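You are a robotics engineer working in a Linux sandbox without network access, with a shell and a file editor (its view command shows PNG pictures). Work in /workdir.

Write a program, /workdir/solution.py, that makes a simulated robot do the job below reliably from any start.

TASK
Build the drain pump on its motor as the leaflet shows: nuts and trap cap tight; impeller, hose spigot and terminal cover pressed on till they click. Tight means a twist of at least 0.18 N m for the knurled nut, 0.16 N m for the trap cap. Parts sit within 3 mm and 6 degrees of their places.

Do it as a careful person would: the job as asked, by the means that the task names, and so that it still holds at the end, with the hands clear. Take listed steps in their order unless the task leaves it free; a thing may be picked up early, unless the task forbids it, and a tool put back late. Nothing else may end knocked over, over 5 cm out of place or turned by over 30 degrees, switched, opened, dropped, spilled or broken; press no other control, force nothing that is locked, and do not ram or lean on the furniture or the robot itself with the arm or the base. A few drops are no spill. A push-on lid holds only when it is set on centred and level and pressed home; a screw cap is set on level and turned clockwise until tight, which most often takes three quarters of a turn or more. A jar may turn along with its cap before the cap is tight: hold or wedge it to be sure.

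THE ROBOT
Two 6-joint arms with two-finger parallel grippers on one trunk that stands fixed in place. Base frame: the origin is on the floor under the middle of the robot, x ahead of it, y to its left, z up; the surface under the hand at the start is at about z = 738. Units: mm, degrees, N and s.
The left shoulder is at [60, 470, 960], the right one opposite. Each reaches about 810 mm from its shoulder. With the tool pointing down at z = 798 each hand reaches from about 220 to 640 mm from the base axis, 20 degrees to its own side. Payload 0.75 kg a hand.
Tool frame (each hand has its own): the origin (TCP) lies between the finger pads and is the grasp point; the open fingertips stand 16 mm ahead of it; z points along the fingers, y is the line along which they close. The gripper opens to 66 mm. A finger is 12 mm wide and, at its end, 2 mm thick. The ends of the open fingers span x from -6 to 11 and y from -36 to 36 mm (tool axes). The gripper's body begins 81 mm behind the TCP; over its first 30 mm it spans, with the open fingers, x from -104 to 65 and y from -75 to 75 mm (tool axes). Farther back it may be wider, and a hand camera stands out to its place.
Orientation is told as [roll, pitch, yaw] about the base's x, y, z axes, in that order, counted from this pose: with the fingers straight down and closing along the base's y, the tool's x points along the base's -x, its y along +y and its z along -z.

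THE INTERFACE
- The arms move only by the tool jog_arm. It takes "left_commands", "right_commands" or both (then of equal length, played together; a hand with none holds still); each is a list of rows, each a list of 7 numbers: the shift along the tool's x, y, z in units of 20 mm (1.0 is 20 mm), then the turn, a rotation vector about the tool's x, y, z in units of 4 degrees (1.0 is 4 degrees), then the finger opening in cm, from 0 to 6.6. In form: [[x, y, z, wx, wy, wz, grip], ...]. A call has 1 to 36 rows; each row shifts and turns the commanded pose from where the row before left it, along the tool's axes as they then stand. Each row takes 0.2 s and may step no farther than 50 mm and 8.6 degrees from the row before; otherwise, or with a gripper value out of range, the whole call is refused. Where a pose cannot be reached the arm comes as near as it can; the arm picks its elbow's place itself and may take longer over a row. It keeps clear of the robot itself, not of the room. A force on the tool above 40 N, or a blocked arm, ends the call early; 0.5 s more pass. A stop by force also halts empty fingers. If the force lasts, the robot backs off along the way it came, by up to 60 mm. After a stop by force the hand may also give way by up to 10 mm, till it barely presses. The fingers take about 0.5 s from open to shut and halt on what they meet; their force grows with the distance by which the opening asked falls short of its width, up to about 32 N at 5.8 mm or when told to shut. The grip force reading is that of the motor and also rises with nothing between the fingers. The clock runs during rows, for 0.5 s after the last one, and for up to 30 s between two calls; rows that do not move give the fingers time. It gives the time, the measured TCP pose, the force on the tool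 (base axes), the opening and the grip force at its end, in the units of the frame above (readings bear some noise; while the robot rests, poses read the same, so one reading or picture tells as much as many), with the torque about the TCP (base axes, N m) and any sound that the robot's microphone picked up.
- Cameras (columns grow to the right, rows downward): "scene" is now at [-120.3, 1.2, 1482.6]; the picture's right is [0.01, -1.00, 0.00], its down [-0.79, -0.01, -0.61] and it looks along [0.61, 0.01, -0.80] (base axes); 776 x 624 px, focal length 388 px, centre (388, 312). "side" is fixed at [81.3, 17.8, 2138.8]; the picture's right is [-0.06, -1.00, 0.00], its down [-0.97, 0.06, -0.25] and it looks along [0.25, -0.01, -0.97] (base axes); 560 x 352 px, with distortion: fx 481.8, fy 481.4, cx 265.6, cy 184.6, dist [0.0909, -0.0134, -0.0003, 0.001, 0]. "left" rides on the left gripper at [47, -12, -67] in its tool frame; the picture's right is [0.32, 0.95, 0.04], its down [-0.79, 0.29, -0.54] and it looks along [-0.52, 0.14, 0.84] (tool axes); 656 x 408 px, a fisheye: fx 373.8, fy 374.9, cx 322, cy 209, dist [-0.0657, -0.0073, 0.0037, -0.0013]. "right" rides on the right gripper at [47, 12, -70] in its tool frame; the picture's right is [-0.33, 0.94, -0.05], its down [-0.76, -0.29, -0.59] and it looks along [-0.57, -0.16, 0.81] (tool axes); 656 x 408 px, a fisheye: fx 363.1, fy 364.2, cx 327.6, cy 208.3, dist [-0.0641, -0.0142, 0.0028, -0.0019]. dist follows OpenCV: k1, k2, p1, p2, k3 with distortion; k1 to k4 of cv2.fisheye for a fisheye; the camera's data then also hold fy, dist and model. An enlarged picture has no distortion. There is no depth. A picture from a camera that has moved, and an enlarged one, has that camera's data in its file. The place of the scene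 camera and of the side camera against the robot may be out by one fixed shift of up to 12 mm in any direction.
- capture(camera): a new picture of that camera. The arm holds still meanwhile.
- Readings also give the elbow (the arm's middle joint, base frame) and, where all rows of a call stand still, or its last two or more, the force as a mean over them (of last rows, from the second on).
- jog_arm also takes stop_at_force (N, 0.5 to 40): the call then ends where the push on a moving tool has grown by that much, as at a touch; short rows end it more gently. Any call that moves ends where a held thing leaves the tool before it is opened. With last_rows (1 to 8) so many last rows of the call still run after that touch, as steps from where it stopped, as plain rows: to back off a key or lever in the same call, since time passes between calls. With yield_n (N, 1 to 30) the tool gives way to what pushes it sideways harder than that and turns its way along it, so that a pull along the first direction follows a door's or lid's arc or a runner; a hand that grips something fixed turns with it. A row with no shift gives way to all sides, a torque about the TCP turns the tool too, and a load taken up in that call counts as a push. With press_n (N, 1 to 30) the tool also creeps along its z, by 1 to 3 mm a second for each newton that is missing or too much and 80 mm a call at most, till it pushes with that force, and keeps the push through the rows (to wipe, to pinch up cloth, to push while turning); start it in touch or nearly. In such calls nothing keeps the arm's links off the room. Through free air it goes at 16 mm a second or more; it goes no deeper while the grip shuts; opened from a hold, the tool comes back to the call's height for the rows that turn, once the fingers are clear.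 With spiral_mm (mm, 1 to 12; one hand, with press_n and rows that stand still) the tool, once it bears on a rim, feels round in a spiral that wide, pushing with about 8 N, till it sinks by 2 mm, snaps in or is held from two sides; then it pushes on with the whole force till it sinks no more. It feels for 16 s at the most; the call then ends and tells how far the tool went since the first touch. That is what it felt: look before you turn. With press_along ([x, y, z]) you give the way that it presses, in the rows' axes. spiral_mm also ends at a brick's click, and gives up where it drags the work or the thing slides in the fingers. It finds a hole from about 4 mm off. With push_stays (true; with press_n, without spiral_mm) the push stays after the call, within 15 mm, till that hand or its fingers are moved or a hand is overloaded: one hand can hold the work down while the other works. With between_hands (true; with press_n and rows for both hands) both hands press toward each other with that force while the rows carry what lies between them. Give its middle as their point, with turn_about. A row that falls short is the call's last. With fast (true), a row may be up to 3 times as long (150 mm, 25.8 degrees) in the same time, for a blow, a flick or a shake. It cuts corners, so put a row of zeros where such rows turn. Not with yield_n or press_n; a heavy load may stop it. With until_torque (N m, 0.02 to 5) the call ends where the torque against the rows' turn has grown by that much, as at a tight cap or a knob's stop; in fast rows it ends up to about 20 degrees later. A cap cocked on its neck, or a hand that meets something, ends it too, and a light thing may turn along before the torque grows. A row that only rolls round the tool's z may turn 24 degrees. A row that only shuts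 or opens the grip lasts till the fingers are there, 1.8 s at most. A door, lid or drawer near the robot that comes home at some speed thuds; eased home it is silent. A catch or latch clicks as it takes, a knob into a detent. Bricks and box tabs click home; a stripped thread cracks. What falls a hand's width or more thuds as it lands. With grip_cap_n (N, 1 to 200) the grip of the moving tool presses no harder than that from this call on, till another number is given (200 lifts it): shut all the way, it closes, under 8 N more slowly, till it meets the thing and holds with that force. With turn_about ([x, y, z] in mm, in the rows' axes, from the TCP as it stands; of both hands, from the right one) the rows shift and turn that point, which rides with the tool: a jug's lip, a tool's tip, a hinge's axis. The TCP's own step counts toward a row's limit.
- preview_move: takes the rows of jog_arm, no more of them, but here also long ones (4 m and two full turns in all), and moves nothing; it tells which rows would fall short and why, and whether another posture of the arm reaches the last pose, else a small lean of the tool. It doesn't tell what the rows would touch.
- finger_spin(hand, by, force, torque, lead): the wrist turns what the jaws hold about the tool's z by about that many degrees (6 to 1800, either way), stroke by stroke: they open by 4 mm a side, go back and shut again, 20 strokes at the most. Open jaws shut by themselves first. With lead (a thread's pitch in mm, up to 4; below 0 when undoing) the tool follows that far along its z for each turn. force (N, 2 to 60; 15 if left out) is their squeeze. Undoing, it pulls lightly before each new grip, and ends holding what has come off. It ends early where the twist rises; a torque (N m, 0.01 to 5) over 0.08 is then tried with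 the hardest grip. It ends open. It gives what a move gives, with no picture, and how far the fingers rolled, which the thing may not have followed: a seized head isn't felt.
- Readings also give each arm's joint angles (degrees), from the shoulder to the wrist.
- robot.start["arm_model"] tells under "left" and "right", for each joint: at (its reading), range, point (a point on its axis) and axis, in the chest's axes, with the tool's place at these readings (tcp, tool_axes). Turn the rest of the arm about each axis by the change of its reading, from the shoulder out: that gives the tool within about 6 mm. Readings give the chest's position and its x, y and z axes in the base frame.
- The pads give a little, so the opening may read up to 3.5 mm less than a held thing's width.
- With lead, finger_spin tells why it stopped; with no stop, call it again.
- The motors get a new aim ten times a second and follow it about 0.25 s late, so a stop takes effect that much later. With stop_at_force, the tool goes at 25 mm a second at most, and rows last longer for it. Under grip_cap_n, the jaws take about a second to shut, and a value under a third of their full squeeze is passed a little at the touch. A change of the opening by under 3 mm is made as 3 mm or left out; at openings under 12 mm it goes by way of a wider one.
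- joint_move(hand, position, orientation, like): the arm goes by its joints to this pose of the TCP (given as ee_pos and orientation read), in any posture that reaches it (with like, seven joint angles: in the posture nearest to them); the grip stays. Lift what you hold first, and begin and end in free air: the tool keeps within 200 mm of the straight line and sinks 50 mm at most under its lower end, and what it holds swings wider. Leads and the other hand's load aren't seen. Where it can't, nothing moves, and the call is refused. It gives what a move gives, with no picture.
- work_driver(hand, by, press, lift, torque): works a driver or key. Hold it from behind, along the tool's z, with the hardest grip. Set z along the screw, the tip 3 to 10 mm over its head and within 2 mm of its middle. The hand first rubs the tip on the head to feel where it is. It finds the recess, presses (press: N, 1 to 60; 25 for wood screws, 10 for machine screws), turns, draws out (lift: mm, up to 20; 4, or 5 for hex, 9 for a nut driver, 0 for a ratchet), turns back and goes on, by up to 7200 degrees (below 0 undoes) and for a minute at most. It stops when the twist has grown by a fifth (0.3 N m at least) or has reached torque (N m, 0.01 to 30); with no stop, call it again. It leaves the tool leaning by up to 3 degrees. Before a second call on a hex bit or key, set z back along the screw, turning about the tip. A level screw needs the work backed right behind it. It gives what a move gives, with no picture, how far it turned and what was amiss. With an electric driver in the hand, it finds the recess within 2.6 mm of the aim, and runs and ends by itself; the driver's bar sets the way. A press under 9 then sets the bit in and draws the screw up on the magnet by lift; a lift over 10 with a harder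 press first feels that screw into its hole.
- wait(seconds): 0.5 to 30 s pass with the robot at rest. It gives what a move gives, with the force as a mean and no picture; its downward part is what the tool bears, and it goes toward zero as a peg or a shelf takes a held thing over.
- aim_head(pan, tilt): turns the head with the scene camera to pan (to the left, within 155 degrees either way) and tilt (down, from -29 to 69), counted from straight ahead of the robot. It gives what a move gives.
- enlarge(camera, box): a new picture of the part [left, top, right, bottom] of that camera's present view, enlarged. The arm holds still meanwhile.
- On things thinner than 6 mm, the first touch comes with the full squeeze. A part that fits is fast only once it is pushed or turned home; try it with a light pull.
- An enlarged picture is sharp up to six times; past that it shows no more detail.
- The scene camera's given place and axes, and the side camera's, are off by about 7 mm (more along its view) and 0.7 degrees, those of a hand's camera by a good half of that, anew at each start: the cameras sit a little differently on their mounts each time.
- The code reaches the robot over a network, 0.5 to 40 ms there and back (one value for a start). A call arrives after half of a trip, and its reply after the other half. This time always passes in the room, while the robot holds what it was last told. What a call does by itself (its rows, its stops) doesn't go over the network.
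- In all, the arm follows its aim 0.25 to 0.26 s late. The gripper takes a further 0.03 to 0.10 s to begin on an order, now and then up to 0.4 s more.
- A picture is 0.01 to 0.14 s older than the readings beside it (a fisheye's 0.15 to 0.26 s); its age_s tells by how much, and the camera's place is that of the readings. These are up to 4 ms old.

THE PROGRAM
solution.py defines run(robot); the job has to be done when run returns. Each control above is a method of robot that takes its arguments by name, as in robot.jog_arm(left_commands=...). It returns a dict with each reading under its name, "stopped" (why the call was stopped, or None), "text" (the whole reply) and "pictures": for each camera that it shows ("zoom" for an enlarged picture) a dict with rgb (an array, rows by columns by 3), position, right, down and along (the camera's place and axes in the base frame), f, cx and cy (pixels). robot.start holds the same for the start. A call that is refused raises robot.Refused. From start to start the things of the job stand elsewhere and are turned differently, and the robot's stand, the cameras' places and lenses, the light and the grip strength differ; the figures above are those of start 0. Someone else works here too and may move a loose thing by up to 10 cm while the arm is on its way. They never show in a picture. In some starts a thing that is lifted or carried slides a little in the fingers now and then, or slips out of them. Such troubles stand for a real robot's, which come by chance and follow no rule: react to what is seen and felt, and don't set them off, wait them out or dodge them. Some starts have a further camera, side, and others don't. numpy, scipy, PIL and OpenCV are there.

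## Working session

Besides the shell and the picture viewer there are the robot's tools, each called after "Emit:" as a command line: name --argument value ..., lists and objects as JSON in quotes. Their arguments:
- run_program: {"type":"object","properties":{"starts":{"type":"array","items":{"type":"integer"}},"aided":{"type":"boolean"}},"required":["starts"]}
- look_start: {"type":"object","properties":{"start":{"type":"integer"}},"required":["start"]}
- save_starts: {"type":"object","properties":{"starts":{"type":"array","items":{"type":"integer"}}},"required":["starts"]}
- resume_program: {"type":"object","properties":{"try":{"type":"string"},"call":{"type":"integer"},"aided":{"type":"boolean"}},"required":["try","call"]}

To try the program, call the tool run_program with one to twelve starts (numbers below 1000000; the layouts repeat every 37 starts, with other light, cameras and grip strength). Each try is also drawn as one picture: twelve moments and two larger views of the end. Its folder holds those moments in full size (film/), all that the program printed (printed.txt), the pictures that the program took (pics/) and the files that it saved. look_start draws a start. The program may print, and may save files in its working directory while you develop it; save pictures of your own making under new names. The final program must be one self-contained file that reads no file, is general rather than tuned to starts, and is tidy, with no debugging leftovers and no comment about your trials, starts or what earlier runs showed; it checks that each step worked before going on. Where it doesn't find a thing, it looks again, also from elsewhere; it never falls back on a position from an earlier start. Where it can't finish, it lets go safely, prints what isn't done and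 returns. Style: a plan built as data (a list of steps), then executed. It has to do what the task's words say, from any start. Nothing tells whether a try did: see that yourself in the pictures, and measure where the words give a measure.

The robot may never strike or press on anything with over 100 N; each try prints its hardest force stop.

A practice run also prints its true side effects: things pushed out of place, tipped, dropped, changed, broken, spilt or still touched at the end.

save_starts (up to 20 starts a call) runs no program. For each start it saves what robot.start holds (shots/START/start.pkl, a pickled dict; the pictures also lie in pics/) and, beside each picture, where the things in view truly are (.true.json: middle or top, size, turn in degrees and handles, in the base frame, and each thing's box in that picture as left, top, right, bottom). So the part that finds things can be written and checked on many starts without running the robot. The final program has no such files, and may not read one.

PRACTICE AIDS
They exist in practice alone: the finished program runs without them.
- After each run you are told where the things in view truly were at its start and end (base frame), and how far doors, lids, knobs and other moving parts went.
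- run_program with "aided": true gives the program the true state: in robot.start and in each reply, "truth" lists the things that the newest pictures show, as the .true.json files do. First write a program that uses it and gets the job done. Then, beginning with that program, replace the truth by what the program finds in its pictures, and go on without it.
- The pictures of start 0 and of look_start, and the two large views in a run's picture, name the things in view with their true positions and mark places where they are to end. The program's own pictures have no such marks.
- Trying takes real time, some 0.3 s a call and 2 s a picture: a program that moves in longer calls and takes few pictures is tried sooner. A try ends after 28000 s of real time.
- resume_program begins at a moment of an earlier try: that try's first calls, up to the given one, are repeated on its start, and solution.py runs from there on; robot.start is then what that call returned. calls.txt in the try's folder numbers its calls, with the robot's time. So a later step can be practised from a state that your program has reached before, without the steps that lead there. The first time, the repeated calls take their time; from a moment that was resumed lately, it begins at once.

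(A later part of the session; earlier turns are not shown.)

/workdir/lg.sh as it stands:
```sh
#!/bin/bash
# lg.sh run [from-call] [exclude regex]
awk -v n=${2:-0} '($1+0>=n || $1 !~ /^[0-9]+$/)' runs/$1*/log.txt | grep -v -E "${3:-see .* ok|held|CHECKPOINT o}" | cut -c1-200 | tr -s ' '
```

```bash
cd /workdir && sed -i 's#runs/$1\*/log.txt#runs/$1/log.txt#' lg.sh && for s in 0 2 3 19; do echo "== $s"; n=$(grep "CHECKPOINT 3" runs/046_start$s/log.txt | cut -d' ' -f1); ./lg.sh 046_start$s $n "see .* (motor|magnet|shaft|housing|knurled|check|coin|trap|hose|terminal|rotor|impeller).* ok|CHECKPOINT o|settle" | cut -c1-130 | head -44; done
```

```text
== 0
243 371 seated True [-0.28 0.17 -0.54] 0.03
243 371 TRUTH impeller [-0.7 0.4 -1.3] tilt 0 yaw 34.0 motor [402.0, -143.0] 78.0
243 371 CHECKPOINT 3 call 243
243 371 hop gasket ring [343.76 323.08 741.45] [306. -12. 737.39] [0. 0. 1.] (0, 255, Grip(height=6.6, width=57.5, ahead=3.3, dent
243 371 take gasket ring left 0 330 (6.6, 57.5, 3.3, 5.8, 0)
248 382 see 41 gasket ring ok 0.66 1322 [-0.6 -1.5 1.9 -0.2 -0.2 -0.1] range -1.58 Bench 114
250 386 at [-0.1 0.06 -0.08]
251 388 ! jog_arm {'stopped': 'stopped in row 1 (left hand): the held thing left the tool; the commanded pose is now the measured 
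251 388 TROUBLE the left arm was stopped in row 1 (left hand): the held thing left the tool; the commanded pose is now the measure
266 398 see 42 gasket ring ok 0.83 231 [-0.9 0.1 2.9 -2.1 -1.3 -0. ] range -0.3 Bench 919
270 404 see 43 gasket ring ok 0.63 346 [ 0.1 1.1 2.1 -1.8 -4.3 -0. ] range -0.97 Bench 225
270 404 hop gasket ring [343.91 322.77 741.26] [306. -12. 737.19] [0. 0. 1.] (0, 255, Grip(height=6.6, width=57.5, ahead=3.3, dent
270 404 take gasket ring left 0 330 (6.6, 57.5, 3.3, 5.8, 0)
274 409 see 44 gasket ring ok 0.56 1287 [ 0.6 0.4 -1. -4.5 -5.6 0.1] range 0.81 Bench 115
276 412 at [-0.46 0.37 -0.42]
277 414 width 52.5 58.3 2.7
281 419 see 45 gasket ring ok 0.52 861 [-0.5 -0.2 -0.3 3. -2. -1.1] range -0.11 Arm 83
281 419 held [ 4.24 -0.1 17.27] [ 1.8 -1.91 -57.24]
286 426 take gasket ring right 0 180 (6.6, 57.5, 3.3, 5.8, 0)
291 438 see 46 gasket ring ok 0.45 1256 [ 0.3 1.6 -1.8 -1.1 3.8 -0.1] range 1.47 Bench 120
294 443 at [-1.84 -0.31 -2.42]
295 449 width 52.8 58.31 0.0
299 456 see 47 gasket ring ok 0.58 524 [-1.6 0.2 0.9 -0.4 3.6 1.9] range -1.64 Arm 91
299 456 held [ 7.99 -0.04 18.41] [ -4.05 0.28 -57.15]
303 461 see 48 gasket ring ok 0.58 503 [-0.5 0.2 0.9 0. 0.2 0.5] range -1.24 Arm 90
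303 461 held [ 8.15 -0.01 18.18] [ -4.21 0.27 -57.14]
305 465 lowered [-0.81 -2. 1.79] -0.24
311 472 see 49 gasket ring ok 0.64 655 [-2.3 0.2 3. 2.4 -7.8 0. ] range -2.54 Thing 147
311 472 seated True [ 0.12 -1.69 0.71] 5.98
315 477 see 50 gasket ring ok 0.71 656 [-0.3 2.6 4.7 -0.4 2.5 -0. ] range -3.02 Thing 183
315 477 seated True [ 0. -2. 1.65] 4.8
315 477 TRUTH gasket ring [-0.1 -2.5 1. ] tilt None yaw None motor [402.0, -143.0] 78.0
315 477 TROUBLE the gasket ring is not on its seat
334 496 take gasket ring right 0 -2.73 (6.6, 57.5, 3.3, 5.8, 0)
338 504 see 53 gasket ring ok 0.62 973 [-0.5 -0.1 0.1 -0.3 -4.5 -0.5] range -0.28 Thing 121
340 507 at [-0.46 1.25 0.25]
341 509 width 52.8 58.33 3.0
342 511 ! jog_arm {'stopped': 'stopped in row 3 (right hand): the held thing left the tool; the commanded pose is now the measured
342 511 TROUBLE the right arm was stopped in row 3 (right hand): the held thing left the tool; the commanded pose is now the measu
361 535 see 54 gasket ring ok 0.84 250 [-11.2 3.4 2.2 -0.3 0.5 -0.1] range 0.15 Bench 843
365 542 take gasket ring right 0 165 (6.6, 57.5, 3.3, 5.8, 0)
369 546 see 56 gasket ring ok 0.68 1288 [ 0.3 0.1 0.7 -2.9 2.6 0.1] range -0.64 Bench 122
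371 550 at [1.75 0.21 0.47]
372 555 width 57.9 58.3 4.6
== 2
162 250 seated True [-0.31 -0. -0.21] 0.28
162 250 TRUTH impeller [-0.2 -0.3 -0.6] tilt 0 yaw 144.0 motor [341.0, -75.0] 98.0
162 250 CHECKPOINT 3 call 162
162 250 take gasket ring left 15 285 (6.6, 57.5, 3.3, 5.8, 0)
167 262 see 31 gasket ring ok 0.71 1383 [-0.2 0.6 0. 0.2 0.1 0. ] range -0.33 Bench 115
169 265 at [ 0.86 -0.23 -0.52]
170 266 width 55.8 62.07 1.8
174 274 see 32 gasket ring ok 0.58 516 [ 0.9 -0.5 -0.6 3.4 -15.9 0.6] range 0.4 Arm 89
174 274 held [ 4.17 -0.36 17.23] [ -0.46 -2.31 -57.25]
174 274 TROUBLE the way is out of reach
175 274 MOVED terminal cover [451.0, -184.0, 754.0] tilt 0 by 78.26
193 297 see 33 gasket ring ok 0.76 187 [-0.8 0.1 0.7 0.5 1. 0. ] range -0.1 Bench 919
193 297 see 33 terminal cover NO 0.02 54 [ 1.3 -0.8 1. -0.4 -0.3 -0.4] range 0.0 Bench 871
193 297 found terminal cover 1.46 [ 453.71 -182.88 753.07] 0.0
197 305 take gasket ring left 15 285 (6.6, 57.5, 3.3, 5.8, 0)
202 315 see 35 gasket ring ok 0.35 1354 [ 0.3 -0.4 -2.2 -1.4 -1.2 -0.2] range 1.89 Bench 113
204 318 at [ 0.75 -0. -0.89]
205 324 width 62.2 62.07 5.0
205 324 TROUBLE the fingers did not close on the gasket ring
220 335 see 36 gasket ring ok 0.76 187 [-0.5 -0.5 0.3 0.8 1.1 0. ] range -0.07 Bench 919
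224 341 see 37 gasket ring ok 0.56 359 [-0.2 0.7 -0.5 -1.4 0.5 0. ] range 0.22 Bench 226
224 341 take gasket ring left 15 285 (6.6, 57.5, 3.3, 5.8, 0)
228 347 see 38 gasket ring ok 0.35 1358 [ 0. -1. -1.7 -1.8 -1.4 -0.1] range 1.65 Bench 115
231 352 at [-0.3 -0.2 -1.08]
232 353 width 58.5 62.11 4.3
233 355 ! jog_arm {'stopped': 'stopped in row 3 (left hand): the held thing left the tool; the commanded pose is now the measured 
233 355 TROUBLE the left arm was stopped in row 3 (left hand): the held thing left the tool; the commanded pose is now the measure
252 374 see 39 gasket ring NO 0.12 188 [-3.4 2.8 0.3 -0.2 -0.5 0.1] range -0.15 Bench 918
252 374 see 39 gasket ring ok 0.78 188 [ 0.3 -0.2 -0.3 -0.4 -1.5 0. ] range 0.03 Bench 924
252 374 found gasket ring 1.74 [419.88 408.12 746.17] 0.0
256 380 see 40 gasket ring ok 0.78 353 [-0.3 -1.4 3.2 -1.6 0.1 -0. ] range -1.48 Bench 236
256 380 take gasket ring left 15 45 (6.6, 57.5, 3.3, 5.8, 0)
260 386 see 41 gasket ring ok 0.61 1397 [-1. -1.7 1.6 -2. -1.1 -0. ] range -2.13 Bench 115
263 391 at [-1.44 -0.19 -1.3 ]
264 397 width 62.2 62.12 5.0
264 397 TROUBLE the fingers did not close on the gasket ring
== 3
178 277 seated True [ 0.64 0.61 -0.43] 0.09
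178 277 TRUTH impeller [ 1. 0.8 -0.8] tilt 0 yaw -139.0 motor [389.0, -150.0] -4.0
178 277 CHECKPOINT 3 call 178
178 277 hop gasket ring [544.97 296.7 739.22] [282. 36. 734.97] [0. 0. 1.] (0, 0, Grip(height=6.6, width=57.5, ahead=3.3, dent=5.8
178 277 take gasket ring left 0 15 (6.6, 57.5, 3.3, 5.8, 0)
183 289 see 33 gasket ring ok 0.66 1379 [-1.6 -0.4 0. -0.9 -0.4 0.1] range -0.51 Bench 123
186 294 at [-0.55 -0.69 -1.09]
187 295 width 54.0 61.07 0.1
191 303 see 34 gasket ring NO 0.0 863 [ 0.6 0.3 0.5 -0.1 -1.1 -0. ] range -0.1 Arm 94
191 303 see 34 gasket ring NO 0.0 868 [ 0.3 0.3 0.5 -0.1 -1.8 0.3] range -0.32 Arm 94
191 303 TROUBLE the gasket ring is not in the hand as it was
192 303 MOVED gasket ring [546.0, 293.0, 737.0] tilt None by 372.26
210 326 see 35 gasket ring ok 0.79 211 [ 9.2 -6.9 -1.7 -2.2 -2.1 -0.3] range 0.53 Bench 968
214 334 hop gasket ring [548.73 292.35 739.32] [282. 36. 735.06] [0. 0. 1.] (0, 0, Grip(height=6.6, width=57.5, ahead=3.3, dent=5.
214 334 take gasket ring left 0 15 (6.6, 57.5, 3.3, 5.8, 0)
218 342 see 36 gasket ring ok 0.44 1414 [-1.6 -2.7 3.6 0.3 -1. 0. ] range -3.75 Bench 123
220 345 at [1.37 1.47 0.92]
221 347 width 55.6 61.09 1.8
225 355 see 37 gasket ring NO 0.0 856 [ 0.5 -0. 0.5 0.2 -1.5 -0.3] range -0.26 Arm 94
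225 355 see 37 gasket ring NO 0.01 869 [ 2.9 -0.6 9.5 -0.3 -0.1 -1.2] range -6.94 Arm 94
225 355 TROUBLE the gasket ring is not in the hand as it was
226 355 MOVED gasket ring [549.0, 287.0, 737.0] tilt None by 367.11
244 378 see 38 gasket ring ok 0.72 213 [-1.7 -2.3 0.7 -2. -3.8 0. ] range -0.24 Bench 970
248 386 hop gasket ring [547.36 289.6 739.28] [282. 36. 735.02] [0. 0. 1.] (0, 0, Grip(height=6.6, width=57.5, ahead=3.3, dent=5.8
248 386 take gasket ring left 0 15 (6.6, 57.5, 3.3, 5.8, 0)
252 394 see 39 gasket ring NO 0.26 1326 [ 3. 1.1 -3.3 -0.7 -0.4 -0. ] range 3.57 Bench 123
252 394 see 39 gasket ring NO 0.26 1326 [ 3. 1.1 -3.2 -0.7 -0.2 -0.1] range 3.52 Bench 123
252 394 TROUBLE the gasket ring is not where it was
267 405 see 40 gasket ring ok 0.72 211 [-0.4 -0.3 0.6 -2.1 -3.6 0.2] range -0.09 Bench 969
271 412 see 41 gasket ring ok 0.48 341 [-0.5 1.9 -3.2 0.4 -0.4 0.1] range 1.36 Bench 230
271 412 hop gasket ring [546.72 289.84 738.79] [282. 36. 734.53] [0. 0. 1.] (0, 0, Grip(height=6.6, width=57.5, ahead=3.3, dent=5.
271 412 take gasket ring left 0 15 (6.6, 57.5, 3.3, 5.8, 0)
275 418 see 42 gasket ring NO 0.26 1345 [ 2.7 -0.2 -1.3 -1.2 -1.1 -0. ] range 1.68 Bench 125
275 418 see 42 gasket ring NO 0.26 1345 [ 2.7 -0.2 -1.3 -1.2 -1.1 -0. ] range 1.69 Bench 125
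275 418 TROUBLE the gasket ring is not where it was
== 19
341 529 seated True [ 0.06 -0.22 -0.06] 0.33
341 529 TRUTH impeller [-0.6 0.4 -1.8] tilt 0 yaw 174.0 motor [382.0, -118.0] 39.0
341 529 CHECKPOINT 3 call 341
341 529 hop gasket ring [401.19 379.09 732.9 ] [354. 108. 729.13] [0. 0. 1.] (0, 270, Grip(height=6.6, width=57.5, ahead=3.3, dent
341 529 take gasket ring left 0 15 (6.6, 57.5, 3.3, 5.8, 0)
346 538 see 54 gasket ring ok 0.68 1238 [-0.3 -0.8 1.6 0.1 -0.2 0. ] range -1.28 Bench 138
348 541 at [ 0.8 0.68 -0.66]
349 547 width 55.5 53.83 4.3
349 547 TROUBLE the fingers did not close on the gasket ring
364 557 see 55 gasket ring ok 0.88 199 [ 2. 0. -1.2 -0.5 -2.1 -0. ] range 0.18 Bench 1047
368 563 see 56 gasket ring ok 0.72 315 [-0.6 -0.3 2.4 2.6 -3.4 -0. ] range -0.99 Bench 259
368 563 hop gasket ring [401.9 378.04 733.27] [354. 108. 729.48] [0. 0. 1.] (0, 270, Grip(height=6.6, width=57.5, ahead=3.3, dent=
368 563 take gasket ring left 0 15 (6.6, 57.5, 3.3, 5.8, 0)
372 568 see 57 gasket ring ok 0.62 1201 [ 1.5 -0.2 -1. 0.6 -7.3 -0.1] range 0.94 Bench 137
374 571 at [ 0.74 0.27 -0.29]
375 573 width 47.1 53.81 0.9
379 581 see 58 gasket ring ok 0.63 794 [ 0.5 0.1 -1.1 2.3 -4. 0.7] range 1.02 Arm 104
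379 581 held [ 3.44 -0.03 17.31] [ 3.58 -1.47 -57.17]
384 587 hop gasket ring [354.26 107.86 733.23] [ 462. -300. 729.43] [0. 0. 1.] (28, 75, Grip(height=6.6, width=57.5, ahead=3.3, de
384 587 take gasket ring right 28 135 (6.6, 57.5, 3.3, 5.8, 0)
389 599 see 59 gasket ring ok 0.42 1059 [ 1.8 0.2 1.4 -1.9 0.1 -0.1] range -1.26 Bench 134
391 602 at [-2.97 1.2 -2.75]
392 604 width 47.5 53.81 0.0
396 612 see 60 gasket ring NO 0.01 696 [ 1.9 -1.1 5. -1.5 -6. -0.2] range -1.28 Arm 107
396 612 see 60 gasket ring NO 0.08 671 [ 2.3 0.9 19.1 -1.8 -8.9 -0. ] range -7.38 Arm 107
396 612 TROUBLE the gasket ring is not in the hand as it was
397 612 MOVED gasket ring [358.0, 103.0, 734.0] tilt None by 422.03
415 638 see 61 gasket ring ok 0.84 222 [ 7.1 11.3 0.6 0.8 -1.4 -0.1] range 0.51 Bench 946
419 644 hop gasket ring [364.21 101.29 733.54] [ 462. -300. 729.72] [0. 0. 1.] (28, 75, Grip(height=6.6, width=57.5, ahead=3.3, de
419 644 take gasket ring right 28 135 (6.6, 57.5, 3.3, 5.8, 0)
423 650 see 63 gasket ring ok 0.68 1082 [ 1.4 -2. 3.5 -1. -1.1 0.1] range -3.14 Bench 134
426 655 at [-2.2 1.01 -2.69]
427 658 width 46.4 53.84 0.1
431 667 see 64 gasket ring ok 0.44 731 [-2.4 -0.6 3. -0.3 0.3 2.9] range -3.42 Arm 108
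431 667 held [11. -0.48 16.28] [-27.76 0.22 -50.12]
436 673 take gasket ring right 0 255 (6.6, 57.5, 3.3, 5.8, 0)
440 681 see 65 gasket ring ok 0.42 1152 [-0.6 -0.2 -1.2 1. 0.5 0. ] range 0.91 Bench 145
442 684 at [-0.28 -0.01 -1.37]
443 686 ! jog_arm {'stopped': 'stopped in row 1 (right hand): the held thing left the tool; the commanded pose is now the measured
443 686 TROUBLE the right arm was stopped in row 1 (right hand): the held thing left the tool; the commanded pose is now the measu
458 698 see 66 gasket ring ok 0.88 195 [-2.6 -0.5 -0.9 -1.9 -0. -0. ] range 0.13 Bench 1057
462 704 see 67 gasket ring ok 0.73 280 [-1.1 0.6 3.4 -3.5 2.2 0. ] range -1.36 Bench 264
462 704 take gasket ring right 0 255 (6.6, 57.5, 3.3, 5.8, 0)
466 709 see 68 gasket ring ok 0.53 1155 [-1.1 -0.3 -0.8 -4.9 0.3 0. ] range 0.62 Bench 146
```

```bash
cd /workdir && cat mont.py; cat exp7.py; python mont.py 3 520 runs/046_start3/v/033.jpg runs/046_start3/v/036.jpg runs/046_start3/v/039.jpg runs/046_start2/v/032.jpg runs/046_start2/v/035.jpg runs/046_start0/v/047.jpg runs/046_start0/v/049.jpg runs/046_start0/v/050.jpg runs/046_start19/v/064.jpg
```

```text
import sys,cv2,numpy as np,glob
def mont(ims,cols,w,out='tmp/g.png',labels=None):
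    L=[]
    for i,im in enumerate(ims):
        if isinstance(im,str):
            lab=im.split('/')[-1]; im=cv2.imread(im)
        else: lab=labels[i] if labels else str(i)
        im=cv2.resize(im,(w,int(round(im.shape[0]*w/im.shape[1]))),interpolation=cv2.INTER_AREA if w<im.shape[1] else cv2.INTER_CUBIC)
        cv2.putText(im,lab,(2,12),0,0.45,(0,0,0),3);cv2.putText(im,lab,(2,12),0,0.45,(0,255,255),1)
        L.append(im)
    h=max(i.shape[0] for i in L)
    L=[np.pad(i,((0,h-i.shape[0]),(0,0),(0,0))) for i in L]
    while len(L)%cols: L.append(np.zeros_like(L[0]))
    cv2.imwrite(out,np.vstack([np.hstack(L[i:i+cols]) for i in range(0,len(L),cols)]))
if __name__=='__main__':
    mont(sys.argv[3:],int(sys.argv[1]),int(sys.argv[2]))
def side(job,point,half=26):
    r=job.robot; v=View(r.capture(camera='scene')['pictures']['scene']); u,w=v.project(apply(inv(job.head.camera()),point))
    im=r.enlarge(camera='scene',box=[int(u-half),int(w-half),int(u+half),int(w+half)])['pictures']['zoom']['rgb']
    cv2.imwrite('v/s%03d.jpg'%DEV.pic,(255*(im[:,:,::-1]/255.)**.6).astype(np.uint8))
def experiment(robot):
    job=Job(robot)
    for arm in job.arms:
        arm.home(); job.parked.add(arm)
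    job.survey(); arm=job.arms[0]; job.calibrate(arm)
    thing=next(t for t in job.bench.things if t.kind.model is GASKET)
    for mode,d in (('out',5),('out',5),('out',7),('out',7),('out',3.5),('out',9),('wall',0),('wall',0)):
        s=job.bench.scale
        grip=Grip(4,4,26.8,d) if mode=='wall' else Grip(5,50)
        H=job.planner.holds(thing.kind,shifted(thing.pose(),2*Z),grip,(0,15),job.bench.obstacles(thing)); H={h:e for h,e in H.items() if h.arm is arm}
        hold=min(H,key=H.get); grasp=job.planner.grasp(hold)
        if mode=='wall': grasp=shifted(grasp,-3*Z)
        else: grasp=grasp@pose((-3.3,0,0))
        o0,o1={'out':(66,57.5*s-d),'in':(28,49.7*s-11+d),'wall':(13,2.9*s)}[mode]
        job.travel(arm,shifted(thing.pose()@grasp,36*Z)); arm.grip(max(o0,34))
        thing.loosen((8,8,0),0)
        assert job.bench.see(arm,job.look_at(arm,thing),thing)
        target=thing.pose()@grasp; where=thing.pose(); arm.opening=o0
        arm.settle(shifted(target,14*Z),0.8); arm.move(target,4.0)
        T=[apply(arm.pose(),16*Z)[2]-job.bench.top]
        for f in (1.5,3): arm.press(f); T.append(apply(arm.pose(),16*Z)[2]-job.bench.top)
        arm.relax(); T.append(apply(arm.pose(),16*Z)[2]-job.bench.top); log('EXP touch',np.array(T))
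        arm.grip(o1,3); arm.grip(o1,3)
        log('EXP',mode,d,'at',untwist(inv(target)@arm.pose())[:3],'w',arm.width,o1,arm.reply['left_finger_force'],'scale',job.bench.scale,job.bench.top)
        thing.put(arm,thing.pose(),3,8)
        arm.lift(25); p=arm.pose(); arm.move(shifted(p,(0,60,0)),30); arm.move(p,30); robot.wait(seconds=8)
        view=job.look_at(arm,thing,14)
        job.bench.see(arm,view,thing); log('EXP  axis',DEV.pic,(inv(target@inv(grasp))@thing.pose())[:3,2]/DEG, apply(inv(arm.pose()@inv(grasp)),thing.pose()[:3,3]),arm.width)
        if 0: side(job,arm.pose()[:3,3]-10*Z)
        arm.move(target,4.0); arm.relax(); arm.grip(o0); job.bench.rest(thing,where,3,3); arm.lift(30)
```

View /workdir/tmp/g.png

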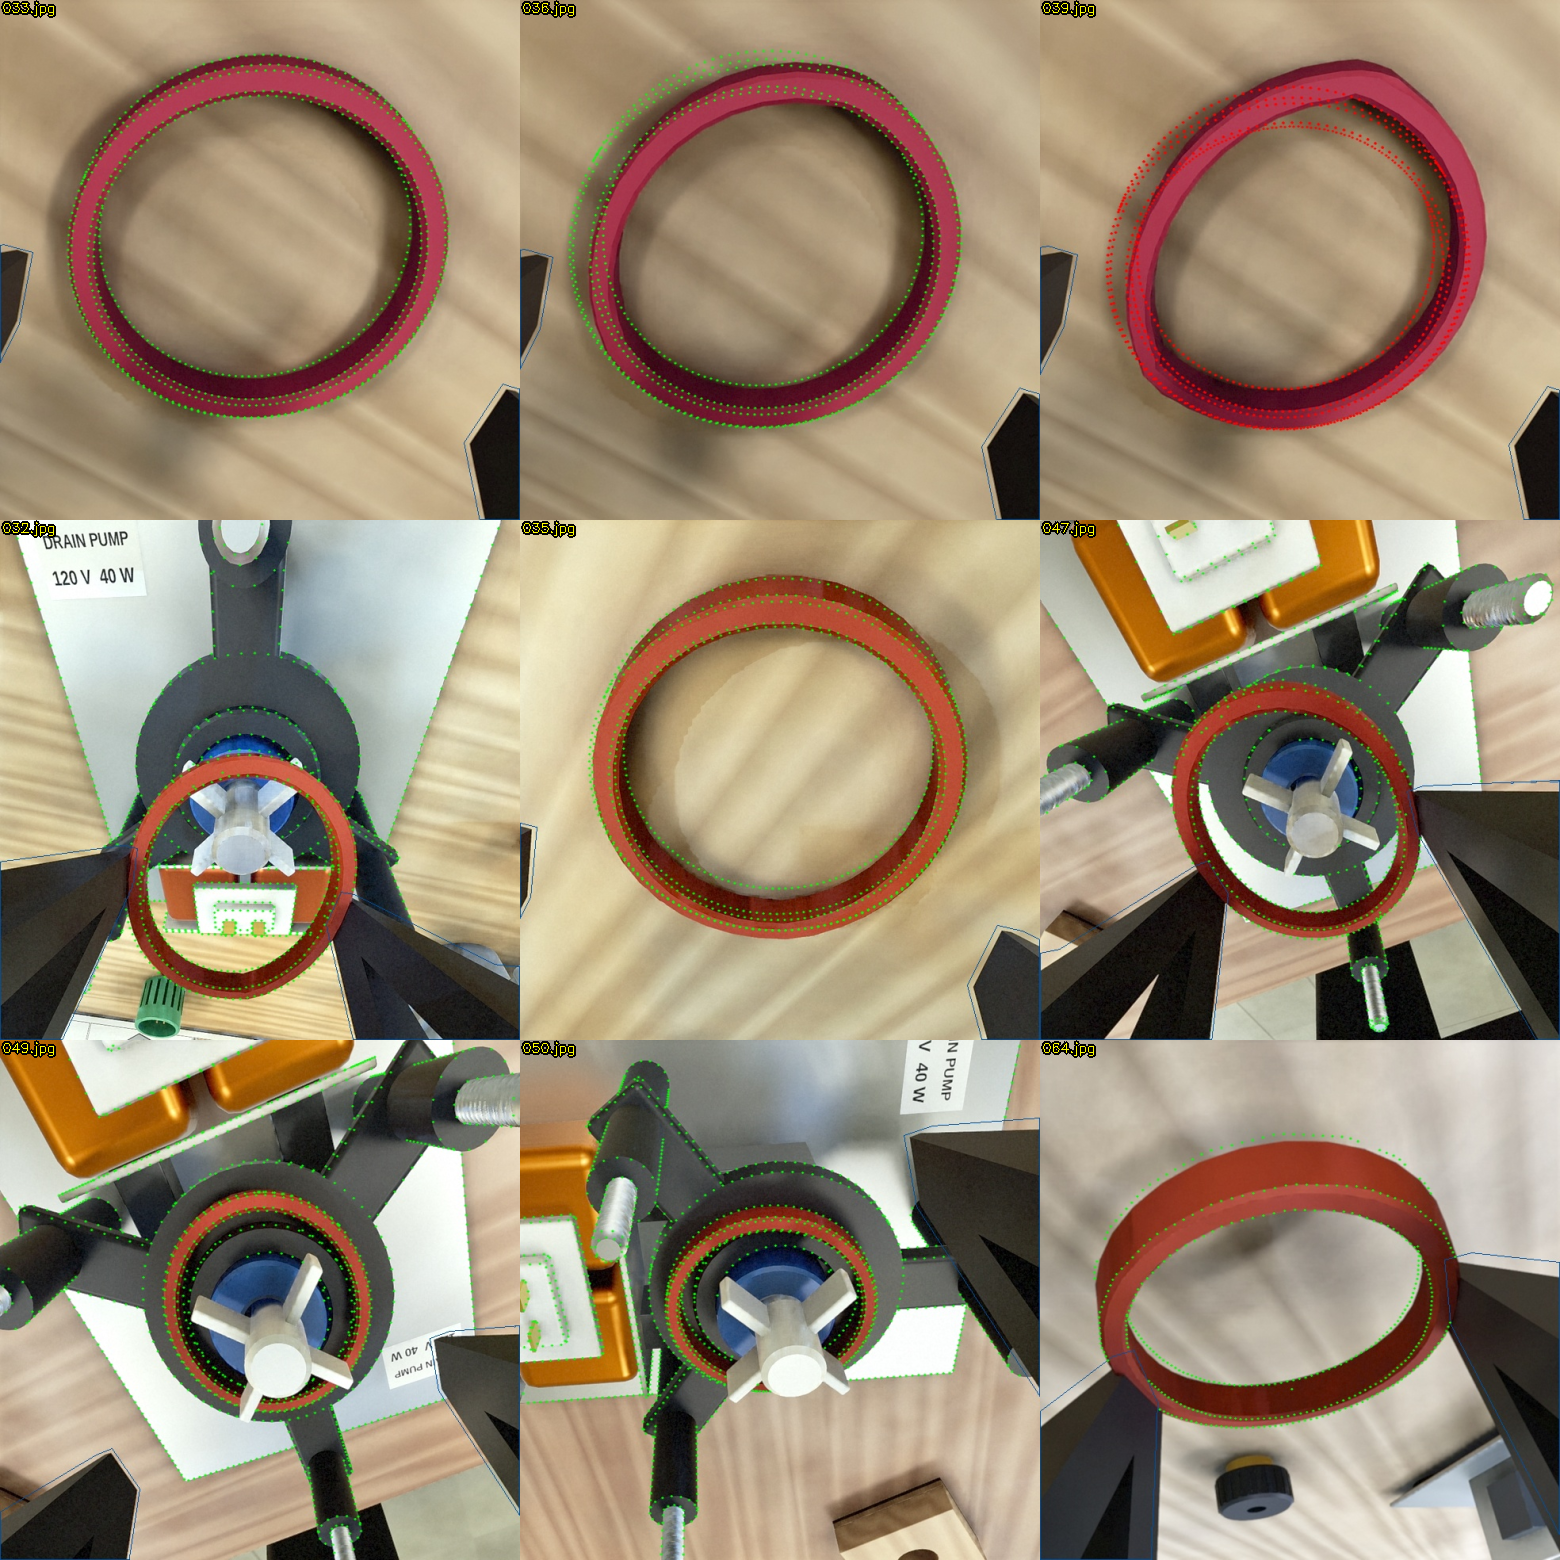

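```bash
cd /workdir && ls -d runs/04[1-4]*; for d in runs/04[1-4]*; do echo "== $d"; grep -A3 -E "EXP wall" $d/log.txt | grep -E "EXP|!" | cut -c1-150 | tr -s ' '; done | head -90; grep -n -i "gasket" tmp/src_040/*.py | cut -c1-220
```

```text
runs/041_start19
runs/041_start2
runs/042_start19
runs/042_start2
runs/043_start19
runs/043_start2
runs/044_start10
runs/044_start19
runs/044_start2
== runs/041_start19
== runs/041_start2
== runs/042_start19
142 192 EXP wall 0 at [0.51 0.06 1.05] w 1.9 2.5 0.1 scale 0.94 734.47
147 198 EXP axis 21 [ 0.08 -0.18 57.3 ] [0.42 0.06 1.04] 1.9
161 219 EXP wall 8 at [ 1.53 -1.29 1.81] w 1.9 2.5 0.1 scale 0.94 734.47
166 224 EXP axis 23 [ 0.16 -0.05 57.3 ] [ 2.19 -0.58 1.48] 1.9
178 240 EXP wall 8 at [ 0.65 -0.22 1.47] w 2.3 2.5 0.1 scale 0.94 734.47
183 245 EXP axis 25 [ 0.15 -0.06 57.3 ] [ 0.73 -0.32 1.34] 2.3
== runs/042_start2
142 208 EXP wall 0 at [ 0.4 0.34 -1.1 ] w 1.5 2.5 0.1 scale 1.08 743.42
147 213 EXP axis 21 [-0.32 0.36 57.29] [-0.19 -0.3 -1.06] 2.0
160 232 EXP wall 8 at [0.33 1.5 0.08] w 3.2 2.5 0.1 scale 1.08 743.42
165 238 EXP axis 23 [-0.3 -0.06 57.29] [-1.16 -0.97 0.34] 3.2
177 254 EXP wall 8 at [-2.17 2.52 -0.66] w 2.0 2.5 0.0 scale 1.08 743.42
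182 260 EXP axis 25 [-0.46 0.17 57.29] [-3.38 0.6 -0.23] 2.0
== runs/043_start19
100 151 EXP wall 0 at [ 0.42 -0.28 1.11] w 2.7 2.5 0.3 scale 0.94 732.38
106 164 EXP axis 15 [ 0.92 -4.88 57.08] [-1.93 2.09 -3.84] 2.7
120 179 EXP wall 0 at [0.47 0.52 1.18] w 3.0 2.5 0.0 scale 0.94 731.97
126 192 EXP axis 17 [-1.7 -3.95 57.13] [-1.53 2.14 -3.47] 3.0
141 207 EXP wall 8 at [ 0.09 -0.34 0.08] w 2.3 2.5 2.4 scale 0.94 731.84
147 220 EXP axis 19 [-0.13 4.14 57.15] [-1.52 1.97 -4.07] 2.3
161 234 EXP wall 8 at [-1.23 1.02 -0.12] w 2.3 2.5 0.9 scale 0.94 731.06
167 247 EXP axis 21 [ -6.52 -11.2 55.81] [-0.47 4.31 -5.91] 2.7
== runs/043_start2
== runs/044_start10
170 269 EXP wall 0 at [-1.55 0.25 -0.56] w 4.0 2.99 0.6 scale 1.03 740.29
176 282 EXP axis 21 [-6.75 3.54 56.79] [ -8.58 -0.57 -13.09] 3.6
191 299 EXP wall 0 at [-1.43 -0.72 -0.72] w 3.6 2.98 0.8 scale 1.03 740.75
197 312 EXP axis 23 [-11.79 -0.35 56.07] [ -4.8 6.27 -11.65] 3.2
== runs/044_start19
169 254 EXP wall 0 at [0.7 0.23 1.1 ] w 2.3 2.72 1.0 scale 0.94 730.83
175 267 EXP axis 21 [-0.12 -1.99 57.26] [-0.94 1.84 -2.4 ] 2.3
190 284 EXP wall 0 at [2.02 0.08 0.73] w 2.3 2.72 0.7 scale 0.94 730.07
196 297 EXP axis 23 [-0.3 -2.06 57.26] [-0.85 1.66 -2.82] 2.3
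== runs/044_start2
174 265 EXP wall 0 at [ 1.22 0.02 -0.31] w 2.6 3.14 0.6 scale 1.08 742.78
180 278 EXP axis 21 [-9.62 -4.78 56.28] [ 0.21 2.41 -5.56] 2.7
196 299 EXP wall 0 at [ 0.57 1.4 -0.96] w 3.2 3.14 0.2 scale 1.08 742.67
202 312 EXP axis 23 [ -0.86 -10.54 56.31] [-1.71 1.93 -6.01] 3.2
tmp/src_040/c_parts.py:33:GASKET = turned_part((24.85, 0), (28, 0), (28.75, 0.8), (28.75, 7.4), (28.15, 8), (25.6, 8), (24.85, 7.2), (24.85, 0))
tmp/src_040/c_parts.py:58:    Kind("gasket ring", GASKET, [RED], [UP], 0, Grip(5, 4, 26.8, 15), Grip(4.5, 4, 26.8, 15), 8),
tmp/src_040/g_world.py:93:        seen = fit.support > least and fit.count > 25 and self.belief.update(predict, keys, fit, max(model.radius, model.height / 3), 0.8 if model is GASKET else 0.16)
tmp/src_040/i_job.py:13:    Step("gasket ring", "motor", AXIS, 100, 62, 54, 54, (0,), None),
tmp/src_040/i_job.py:242:        if kind.model is GASKET:
```

```bash
cd /workdir && n=$(grep "CHECKPOINT 2" runs/046_start4/log.txt | cut -d' ' -f1); ./lg.sh 046_start4 $n "see .* (motor|magnet|shaft|housing|knurled|check|coin|trap|hose|terminal|rotor|gasket).* ok|CHECKPOINT o" | cut -c1-150 | head -24; echo; ./lg.sh 046_start10 0 "see .* ok|found|settle" | cut -c1-150 | head -14; echo;  n=$(grep "CHECKPOINT 1 " runs/046_start16/log.txt | cut -d' ' -f1); ./lg.sh 046_start16 $n "see .* ok|found|settle|twist|regrip" | cut -c1-130 | head -130
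```

```text
212 342 seated True [ 1.55 -0.32 0.7 ] 0.06
212 342 TRUTH shaft seal [ 1.7 -1.6 0.1] tilt None yaw None motor [341.0, -95.0] -115.0
212 342 CHECKPOINT 2 call 212
212 342 take impeller right 0 120 (19.5, 16, 3.0, 0, 0)
218 360 see 34 impeller ok 0.72 535 [-0. 1.6 -0.4 -0.1 0.1 0.1] range 0.72 Bench 145
227 375 settle 8 [5.37 3.25 7.3 ] [ 0.7 0.7 0.7 -0.7 -0.7 0.7]
228 376 at [ 3.08 -5.56 -20.58]
229 378 width 0.0 15.79 23.7
229 378 TROUBLE the fingers did not close on the impeller
244 391 see 35 impeller ok 0.63 101 [-0.2 -0.2 0.5 0. 0.1 -0.1] range -0.03 Bench 941
248 397 see 36 impeller ok 0.63 130 [-0.3 0.1 1.8 0.1 -0.2 0.1] range -0.77 Bench 245
248 397 take impeller right 0 120 (19.5, 16, 3.0, 0, 0)
252 405 see 37 impeller ok 0.73 528 [-0.2 0.1 -0.2 -0. 0.2 0.1] range 0.14 Bench 147
261 420 settle 8 [ 5.54 3.35 10.78] [ 0.7 0.7 0.7 -0.7 -0.7 0.7]
262 422 at [ 4.55 -5.31 -24.56]
263 423 width 0.0 15.78 26.2
263 423 TROUBLE the fingers did not close on the impeller
279 440 see 38 impeller ok 0.63 101 [ 0.1 0.2 0.4 -0. -0. -0.1] range -0.04 Bench 941
283 447 see 39 impeller ok 0.63 123 [-0.2 0. 0.7 -0.4 0.3 -0.1] range -0.31 Bench 244
283 447 take impeller right 0 120 (19.5, 16, 3.0, 0, 0)
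287 455 see 40 impeller ok 0.72 549 [0. 0.1 0.3 0. 0.2 0.1] range -0.16 Bench 145
296 470 settle 8 [6.35 3.36 7.31] [ 0.7 0.7 0.7 -0.7 -0.7 0.7]
297 472 at [ 4.53 -5.25 -19.37]
298 473 width 0.0 15.78 25.9

14 23 fingers 0.95 [-2.04 3.66 5.53 -0. 0. 0.01]
35 60 fingers 0.94 [ 2.43 -5.15 -3.14 -0.01 -0. 0.01]
76 134 CHECKPOINT p call 76
76 134 hop knurled nut [439.31 212.77 747.77] [426. 432. 738.96] [0. 0. 1.] (0, 0, Grip(height=12.5, width=25, ahead=3.0, dent=0, cant=0))
76 134 take knurled nut left 0 345 (12.5, 25, 3.0, 0, 0)
82 147 at [-0.34 0.05 -0.73]
83 148 width 24.0 25.7 33.1
87 155 held [ 3.45 -0.12 23.01] [ -0.33 0.06 -57.29]
92 162 TROUBLE no way to move the knurled nut
93 162 MOVED knurled nut [326.0, 92.0, 749.0] tilt 0 by 77.01
111 178 TROUBLE no way to move the knurled nut
112 178 MOVED knurled nut [326.0, 92.0, 749.0] tilt 0 by 77.59
130 194 TROUBLE no way to move the knurled nut
131 194 MOVED knurled nut [326.0, 92.0, 749.0] tilt 0 by 77.64

215 328 seated True [-0.34 0.74 -1.25] 0.35
215 328 TRUTH magnet rotor [-0.3 0.5 -1.5] tilt 0 yaw 112.0 motor [347.0, -153.0] 137.0
215 328 CHECKPOINT 1 call 215
215 328 take shaft seal right 15 45 (13, 33, 3, 3.8, 0)
226 346 at [ 0.27 -1.31 1.02]
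227 348 width 25.8 30.67 1.7
231 354 held [ 9.08 0.08 20.71] [-15.63 -0.07 -55.12]
235 359 held [ 9.11 0.1 20.63] [-15.68 0.01 -55.11]
243 373 lowered [-0.77 -0.13 4.86] -0.48
249 379 seated True [ 0.74 -0.7 1.7 ] 6.43
253 384 seated True [0.81 0.05 3.05] 8.25
253 384 TRUTH shaft seal [-0.3 0.5 2.8] tilt None yaw None motor [347.0, -153.0] 137.0
253 384 TROUBLE the shaft seal is not on its seat
272 401 take shaft seal right 15 359.81 (13, 33, 3, 3.8, 0)
278 408 at [ 0.06 1.12 -1.87]
279 410 width 26.6 30.69 3.8
283 414 held [ 7. -0.03 23.24] [-14. -0.27 -55.56]
286 417 held [ 7.15 -0.07 22.97] [-13.94 -0.13 -55.57]
288 421 lowered [-0.33 0.25 4.63] -0.72
294 427 seated True [1.07 0.56 0.07] 0.26
298 432 seated True [1.08 0.81 0.49] 0.19
298 432 TRUTH shaft seal [ 1.3 2. -0.5] tilt None yaw None motor [347.0, -153.0] 137.0
298 432 CHECKPOINT 2 call 298
298 432 hop impeller [442.48 373.44 749.66] [354. 0. 738.02] [0. 0. 1.] (0, 270, Grip(height=20, width=16, ahead=3.0, dent=0, cant
298 432 take impeller left 0 0 (20, 16, 3.0, 0, 0)
305 446 at [-0.51 0.39 -0.79]
306 447 width 13.2 14.88 32.3
310 453 held [ 4.02 0.11 29.84] [ -0.31 -0.11 -57.29]
315 458 take impeller right 0 150 (19.5, 16, 3.0, 0, 0)
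322 474 at [-0.01 0.55 -0.84]
323 476 width 13.4 14.88 32.7
327 483 held [ 2.25 -0.04 27.88] [ -0.35 0.11 -57.29]
330 486 held [ 2.21 -0.04 27.94] [ -0.27 0.16 -57.29]
334 493 lowered [ 1.14 -0.56 2.2 ] 0.86
335 494 push 4 [0.74 0.31 0.44] [1.6, 2.4, 10.0]
336 495 push 7 [0.66 0.2 0.17] [3.8, 3.7, 15.9]
337 496 ! jog_arm {'heard': 'snap'}
337 496 push 10 [ 0.67 1.33 -0.79] [7.1, 6.9, 20.4]
343 502 seated True [ 0.49 -0.14 0.22] 0.18
347 506 seated True [ 0.48 -0.28 -0.23] 0.14
347 506 TRUTH impeller [-0.3 0.5 -0.9] tilt 0 yaw -88.0 motor [347.0, -153.0] 137.0
347 506 CHECKPOINT 3 call 347
347 506 hop gasket ring [517.98 178.33 741.61] [354. 0. 737.89] [0. 0. 1.] (0, 300, Grip(height=6.6, width=57.5, ahead=3.3, dent=5
347 506 take gasket ring left 0 315 (6.6, 57.5, 3.3, 5.8, 0)
354 519 at [-1.47 1.31 -1.09]
355 521 width 45.9 53.49 0.3
359 526 held [ 6.16 0.12 17.87] [ 3.8 1.1 -57.16]
365 536 take gasket ring right 15 180 (6.6, 57.5, 3.3, 5.8, 0)
373 552 at [ 0.01 -0.18 -1.55]
374 555 ! jog_arm {'stopped': 'stopped in row 2 (right hand): the held thing left the tool; the commanded pose is now the measured
374 555 TROUBLE the right arm was stopped in row 2 (right hand): the held thing left the tool; the commanded pose is now the measu
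393 575 take gasket ring right 15 165 (6.6, 57.5, 3.3, 5.8, 0)
399 584 at [-1.1 -0.87 -1.23]
400 586 width 47.3 53.47 0.2
404 592 held [ 7.68 0.02 17.08] [-14.49 -0.01 -55.43]
407 595 held [ 7.66 0.01 17.07] [-14.42 0.19 -55.45]
412 604 lowered [-0.21 0.75 1.84] -0.02
418 610 seated True [-0.53 0.6 0.37] 1.79
422 615 seated True [-0.48 0.51 0.34] 1.99
422 615 TRUTH gasket ring [-1. 1.3 -0.7] tilt None yaw None motor [347.0, -153.0] 137.0
422 615 CHECKPOINT 4 call 422
422 615 take housing left 40 165 (74, 48, 3.0, 0, 0)
433 635 at [0.4 1.8 1.21]
434 636 width 49.3 44.64 33.5
434 636 TROUBLE the fingers did not close on the housing
453 654 take housing left 40 165 (74, 48, 3.0, 0, 0)
461 667 at [-1.11 0.67 -0.89]
462 668 width 42.3 44.64 32.9
466 675 held [48.74 -0.18 63.51] [-36.94 0.2 -43.8 ]
470 680 held [48.75 -0.2 63.52] [-36.95 0.2 -43.79]
473 687 lowered [-0.99 -0.32 0.38] 0.41
479 693 seated True [-0.59 -0.22 0.06] 0.13
483 698 seated True [-0.57 -0.2 -0.01] 0.16
483 698 TRUTH housing [-0.4 -1. -0.3] tilt 0 yaw 137.0 motor [347.0, -154.0] 137.0
483 698 CHECKPOINT 5 call 483
483 698 take knurled nut right 0 75 (12.5, 25, 0, 0, 0)
490 714 at [ 1.13 -0.33 0.56]
491 715 width 21.6 23.24 33.1
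495 721 held [-1.41 0.17 20.97] [ 0.04 -0.24 -57.3 ]
498 724 held [-1.38 0.18 20.97] [ -0.1 -0.26 -57.3 ]
507 739 lowered [ 0.42 -0.44 10.18] 4.95
508 740 lowered [-0.07 0.63 5.92] 0.37
615 864 seated True [0.43 0.11 1.27] 0.16
619 868 seated True [ 0.01 0.01 -0.3 ] 0.3
619 868 TRUTH knurled nut [-0.3 0.4 -1. ] tilt 0 yaw 150.0 motor [344.0, -157.0] 139.0
619 868 CHECKPOINT 6 call 619
619 868 take knurled nut right 0 60 (12.5, 25, 0, 0, 0)
625 877 at [-0.01 0.12 -0.26]
626 878 width 21.3 23.25 32.8
631 889 held [ 0.02 -0.04 21.36] [ 0.3 0.05 -57.29]
634 892 held [ 0.11 -0.03 21.21] [ 0.28 0.11 -57.29]
638 899 lowered [-0.11 0.43 6.77] 1.28
756 1029 seated True [-0.19 0.29 1.07] 0.31
760 1034 seated True [-0.07 0.15 0.14] 0.38
760 1034 TRUTH knurled nut [-0.1 0.1 0.1] tilt 0 yaw 140.0 motor [343.0, -158.0] 139.0
760 1034 CHECKPOINT 7 call 760
760 1034 hop knurled nut [341.97 277.5 747.32] [354. 0. 738.86] [0. 0. 1.] (0, 300, Grip(height=12.5, width=25, ahead=3.0, dent=0,
760 1034 take knurled nut left 0 330 (12.5, 25, 3.0, 0, 0)
769 1052 at [ 0.12 -0.63 -0.42]
770 1053 width 21.6 23.24 32.3
774 1058 held [ 3.17 -0. 21.4 ] [ 0.06 0.03 -57.3 ]
779 1065 take knurled nut right 0 105 (12.5, 25, 0, 0, 0)
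786 1080 at [0.26 0.65 0.04]
787 1082 width 21.8 23.24 33.0
791 1088 held [-0.16 0.06 21.08] [ 0.17 -0.36 -57.29]
794 1092 held [-0.06 0.07 20.89] [ 0.2 -0.35 -57.29]
799 1100 lowered [0.08 0.14 6.56] 1.05
917 1229 seated True [0.32 0.43 1.73] 0.23
921 1233 seated True [-0.02 0.2 0.21] 0.29
921 1233 TRUTH knurled nut [0.1 0.8 0.1] tilt 0 yaw -47.0 motor [344.0, -158.0] 139.0
921 1233 CHECKPOINT 8 call 921
921 1233 take check valve right 0 330 (22, 18, 3.0, 0, 0)
927 1242 at [ 0.62 -0.79 -0.52]
928 1244 width 16.0 16.73 9.5
932 1250 held [ 1.38 -0.14 30.05] [ -0.29 0.22 -57.29]
936 1254 held [ 1.29 -0.07 30.29] [ -0.36 0.09 -57.29]
940 1262 lowered [-0.28 0.29 2.25] 1.22
946 1269 seated True [-0.62 -0.08 1.17] 1.8
950 1272 seated True [-0.7 -0.23 -0.14] 0.61
950 1272 TRUTH check valve [-2. -0.1 -0.4] tilt 0 yaw 144.0 motor [344.0, -158.0] 139.0
950 1272 CHECKPOINT 9 call 950
950 1272 hop hose spigot [ 667.02 -120.75 755.25] [ 503.62 -413.62 754.16] [ 0.71 -0.71 0. ] (62, 0, Grip(height=21, width=33, ahe
950 1272 take hose spigot right 62 330 (21, 33, 3.0, 0, 0)
958 1293 at [ 3.96 -5.39 -3.27]
959 1294 width 28.6 30.68 33.2
964 1307 held [13.57 -0.15 25.02] [-50.13 0.69 -27.73]
970 1315 hop hose spigot [ 522.83 -430.94 754.16] [ 522. -432. 738.77] [0. 0. 1.] (52, 90, Grip(height=21, width=33, ahead=3.0, de
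970 1315 take hose spigot right 52 330 (21, 33, 3.0, 0, 0)
976 1323 at [-2.13 -0.63 -2. ]
977 1324 width 28.8 30.68 32.7
```

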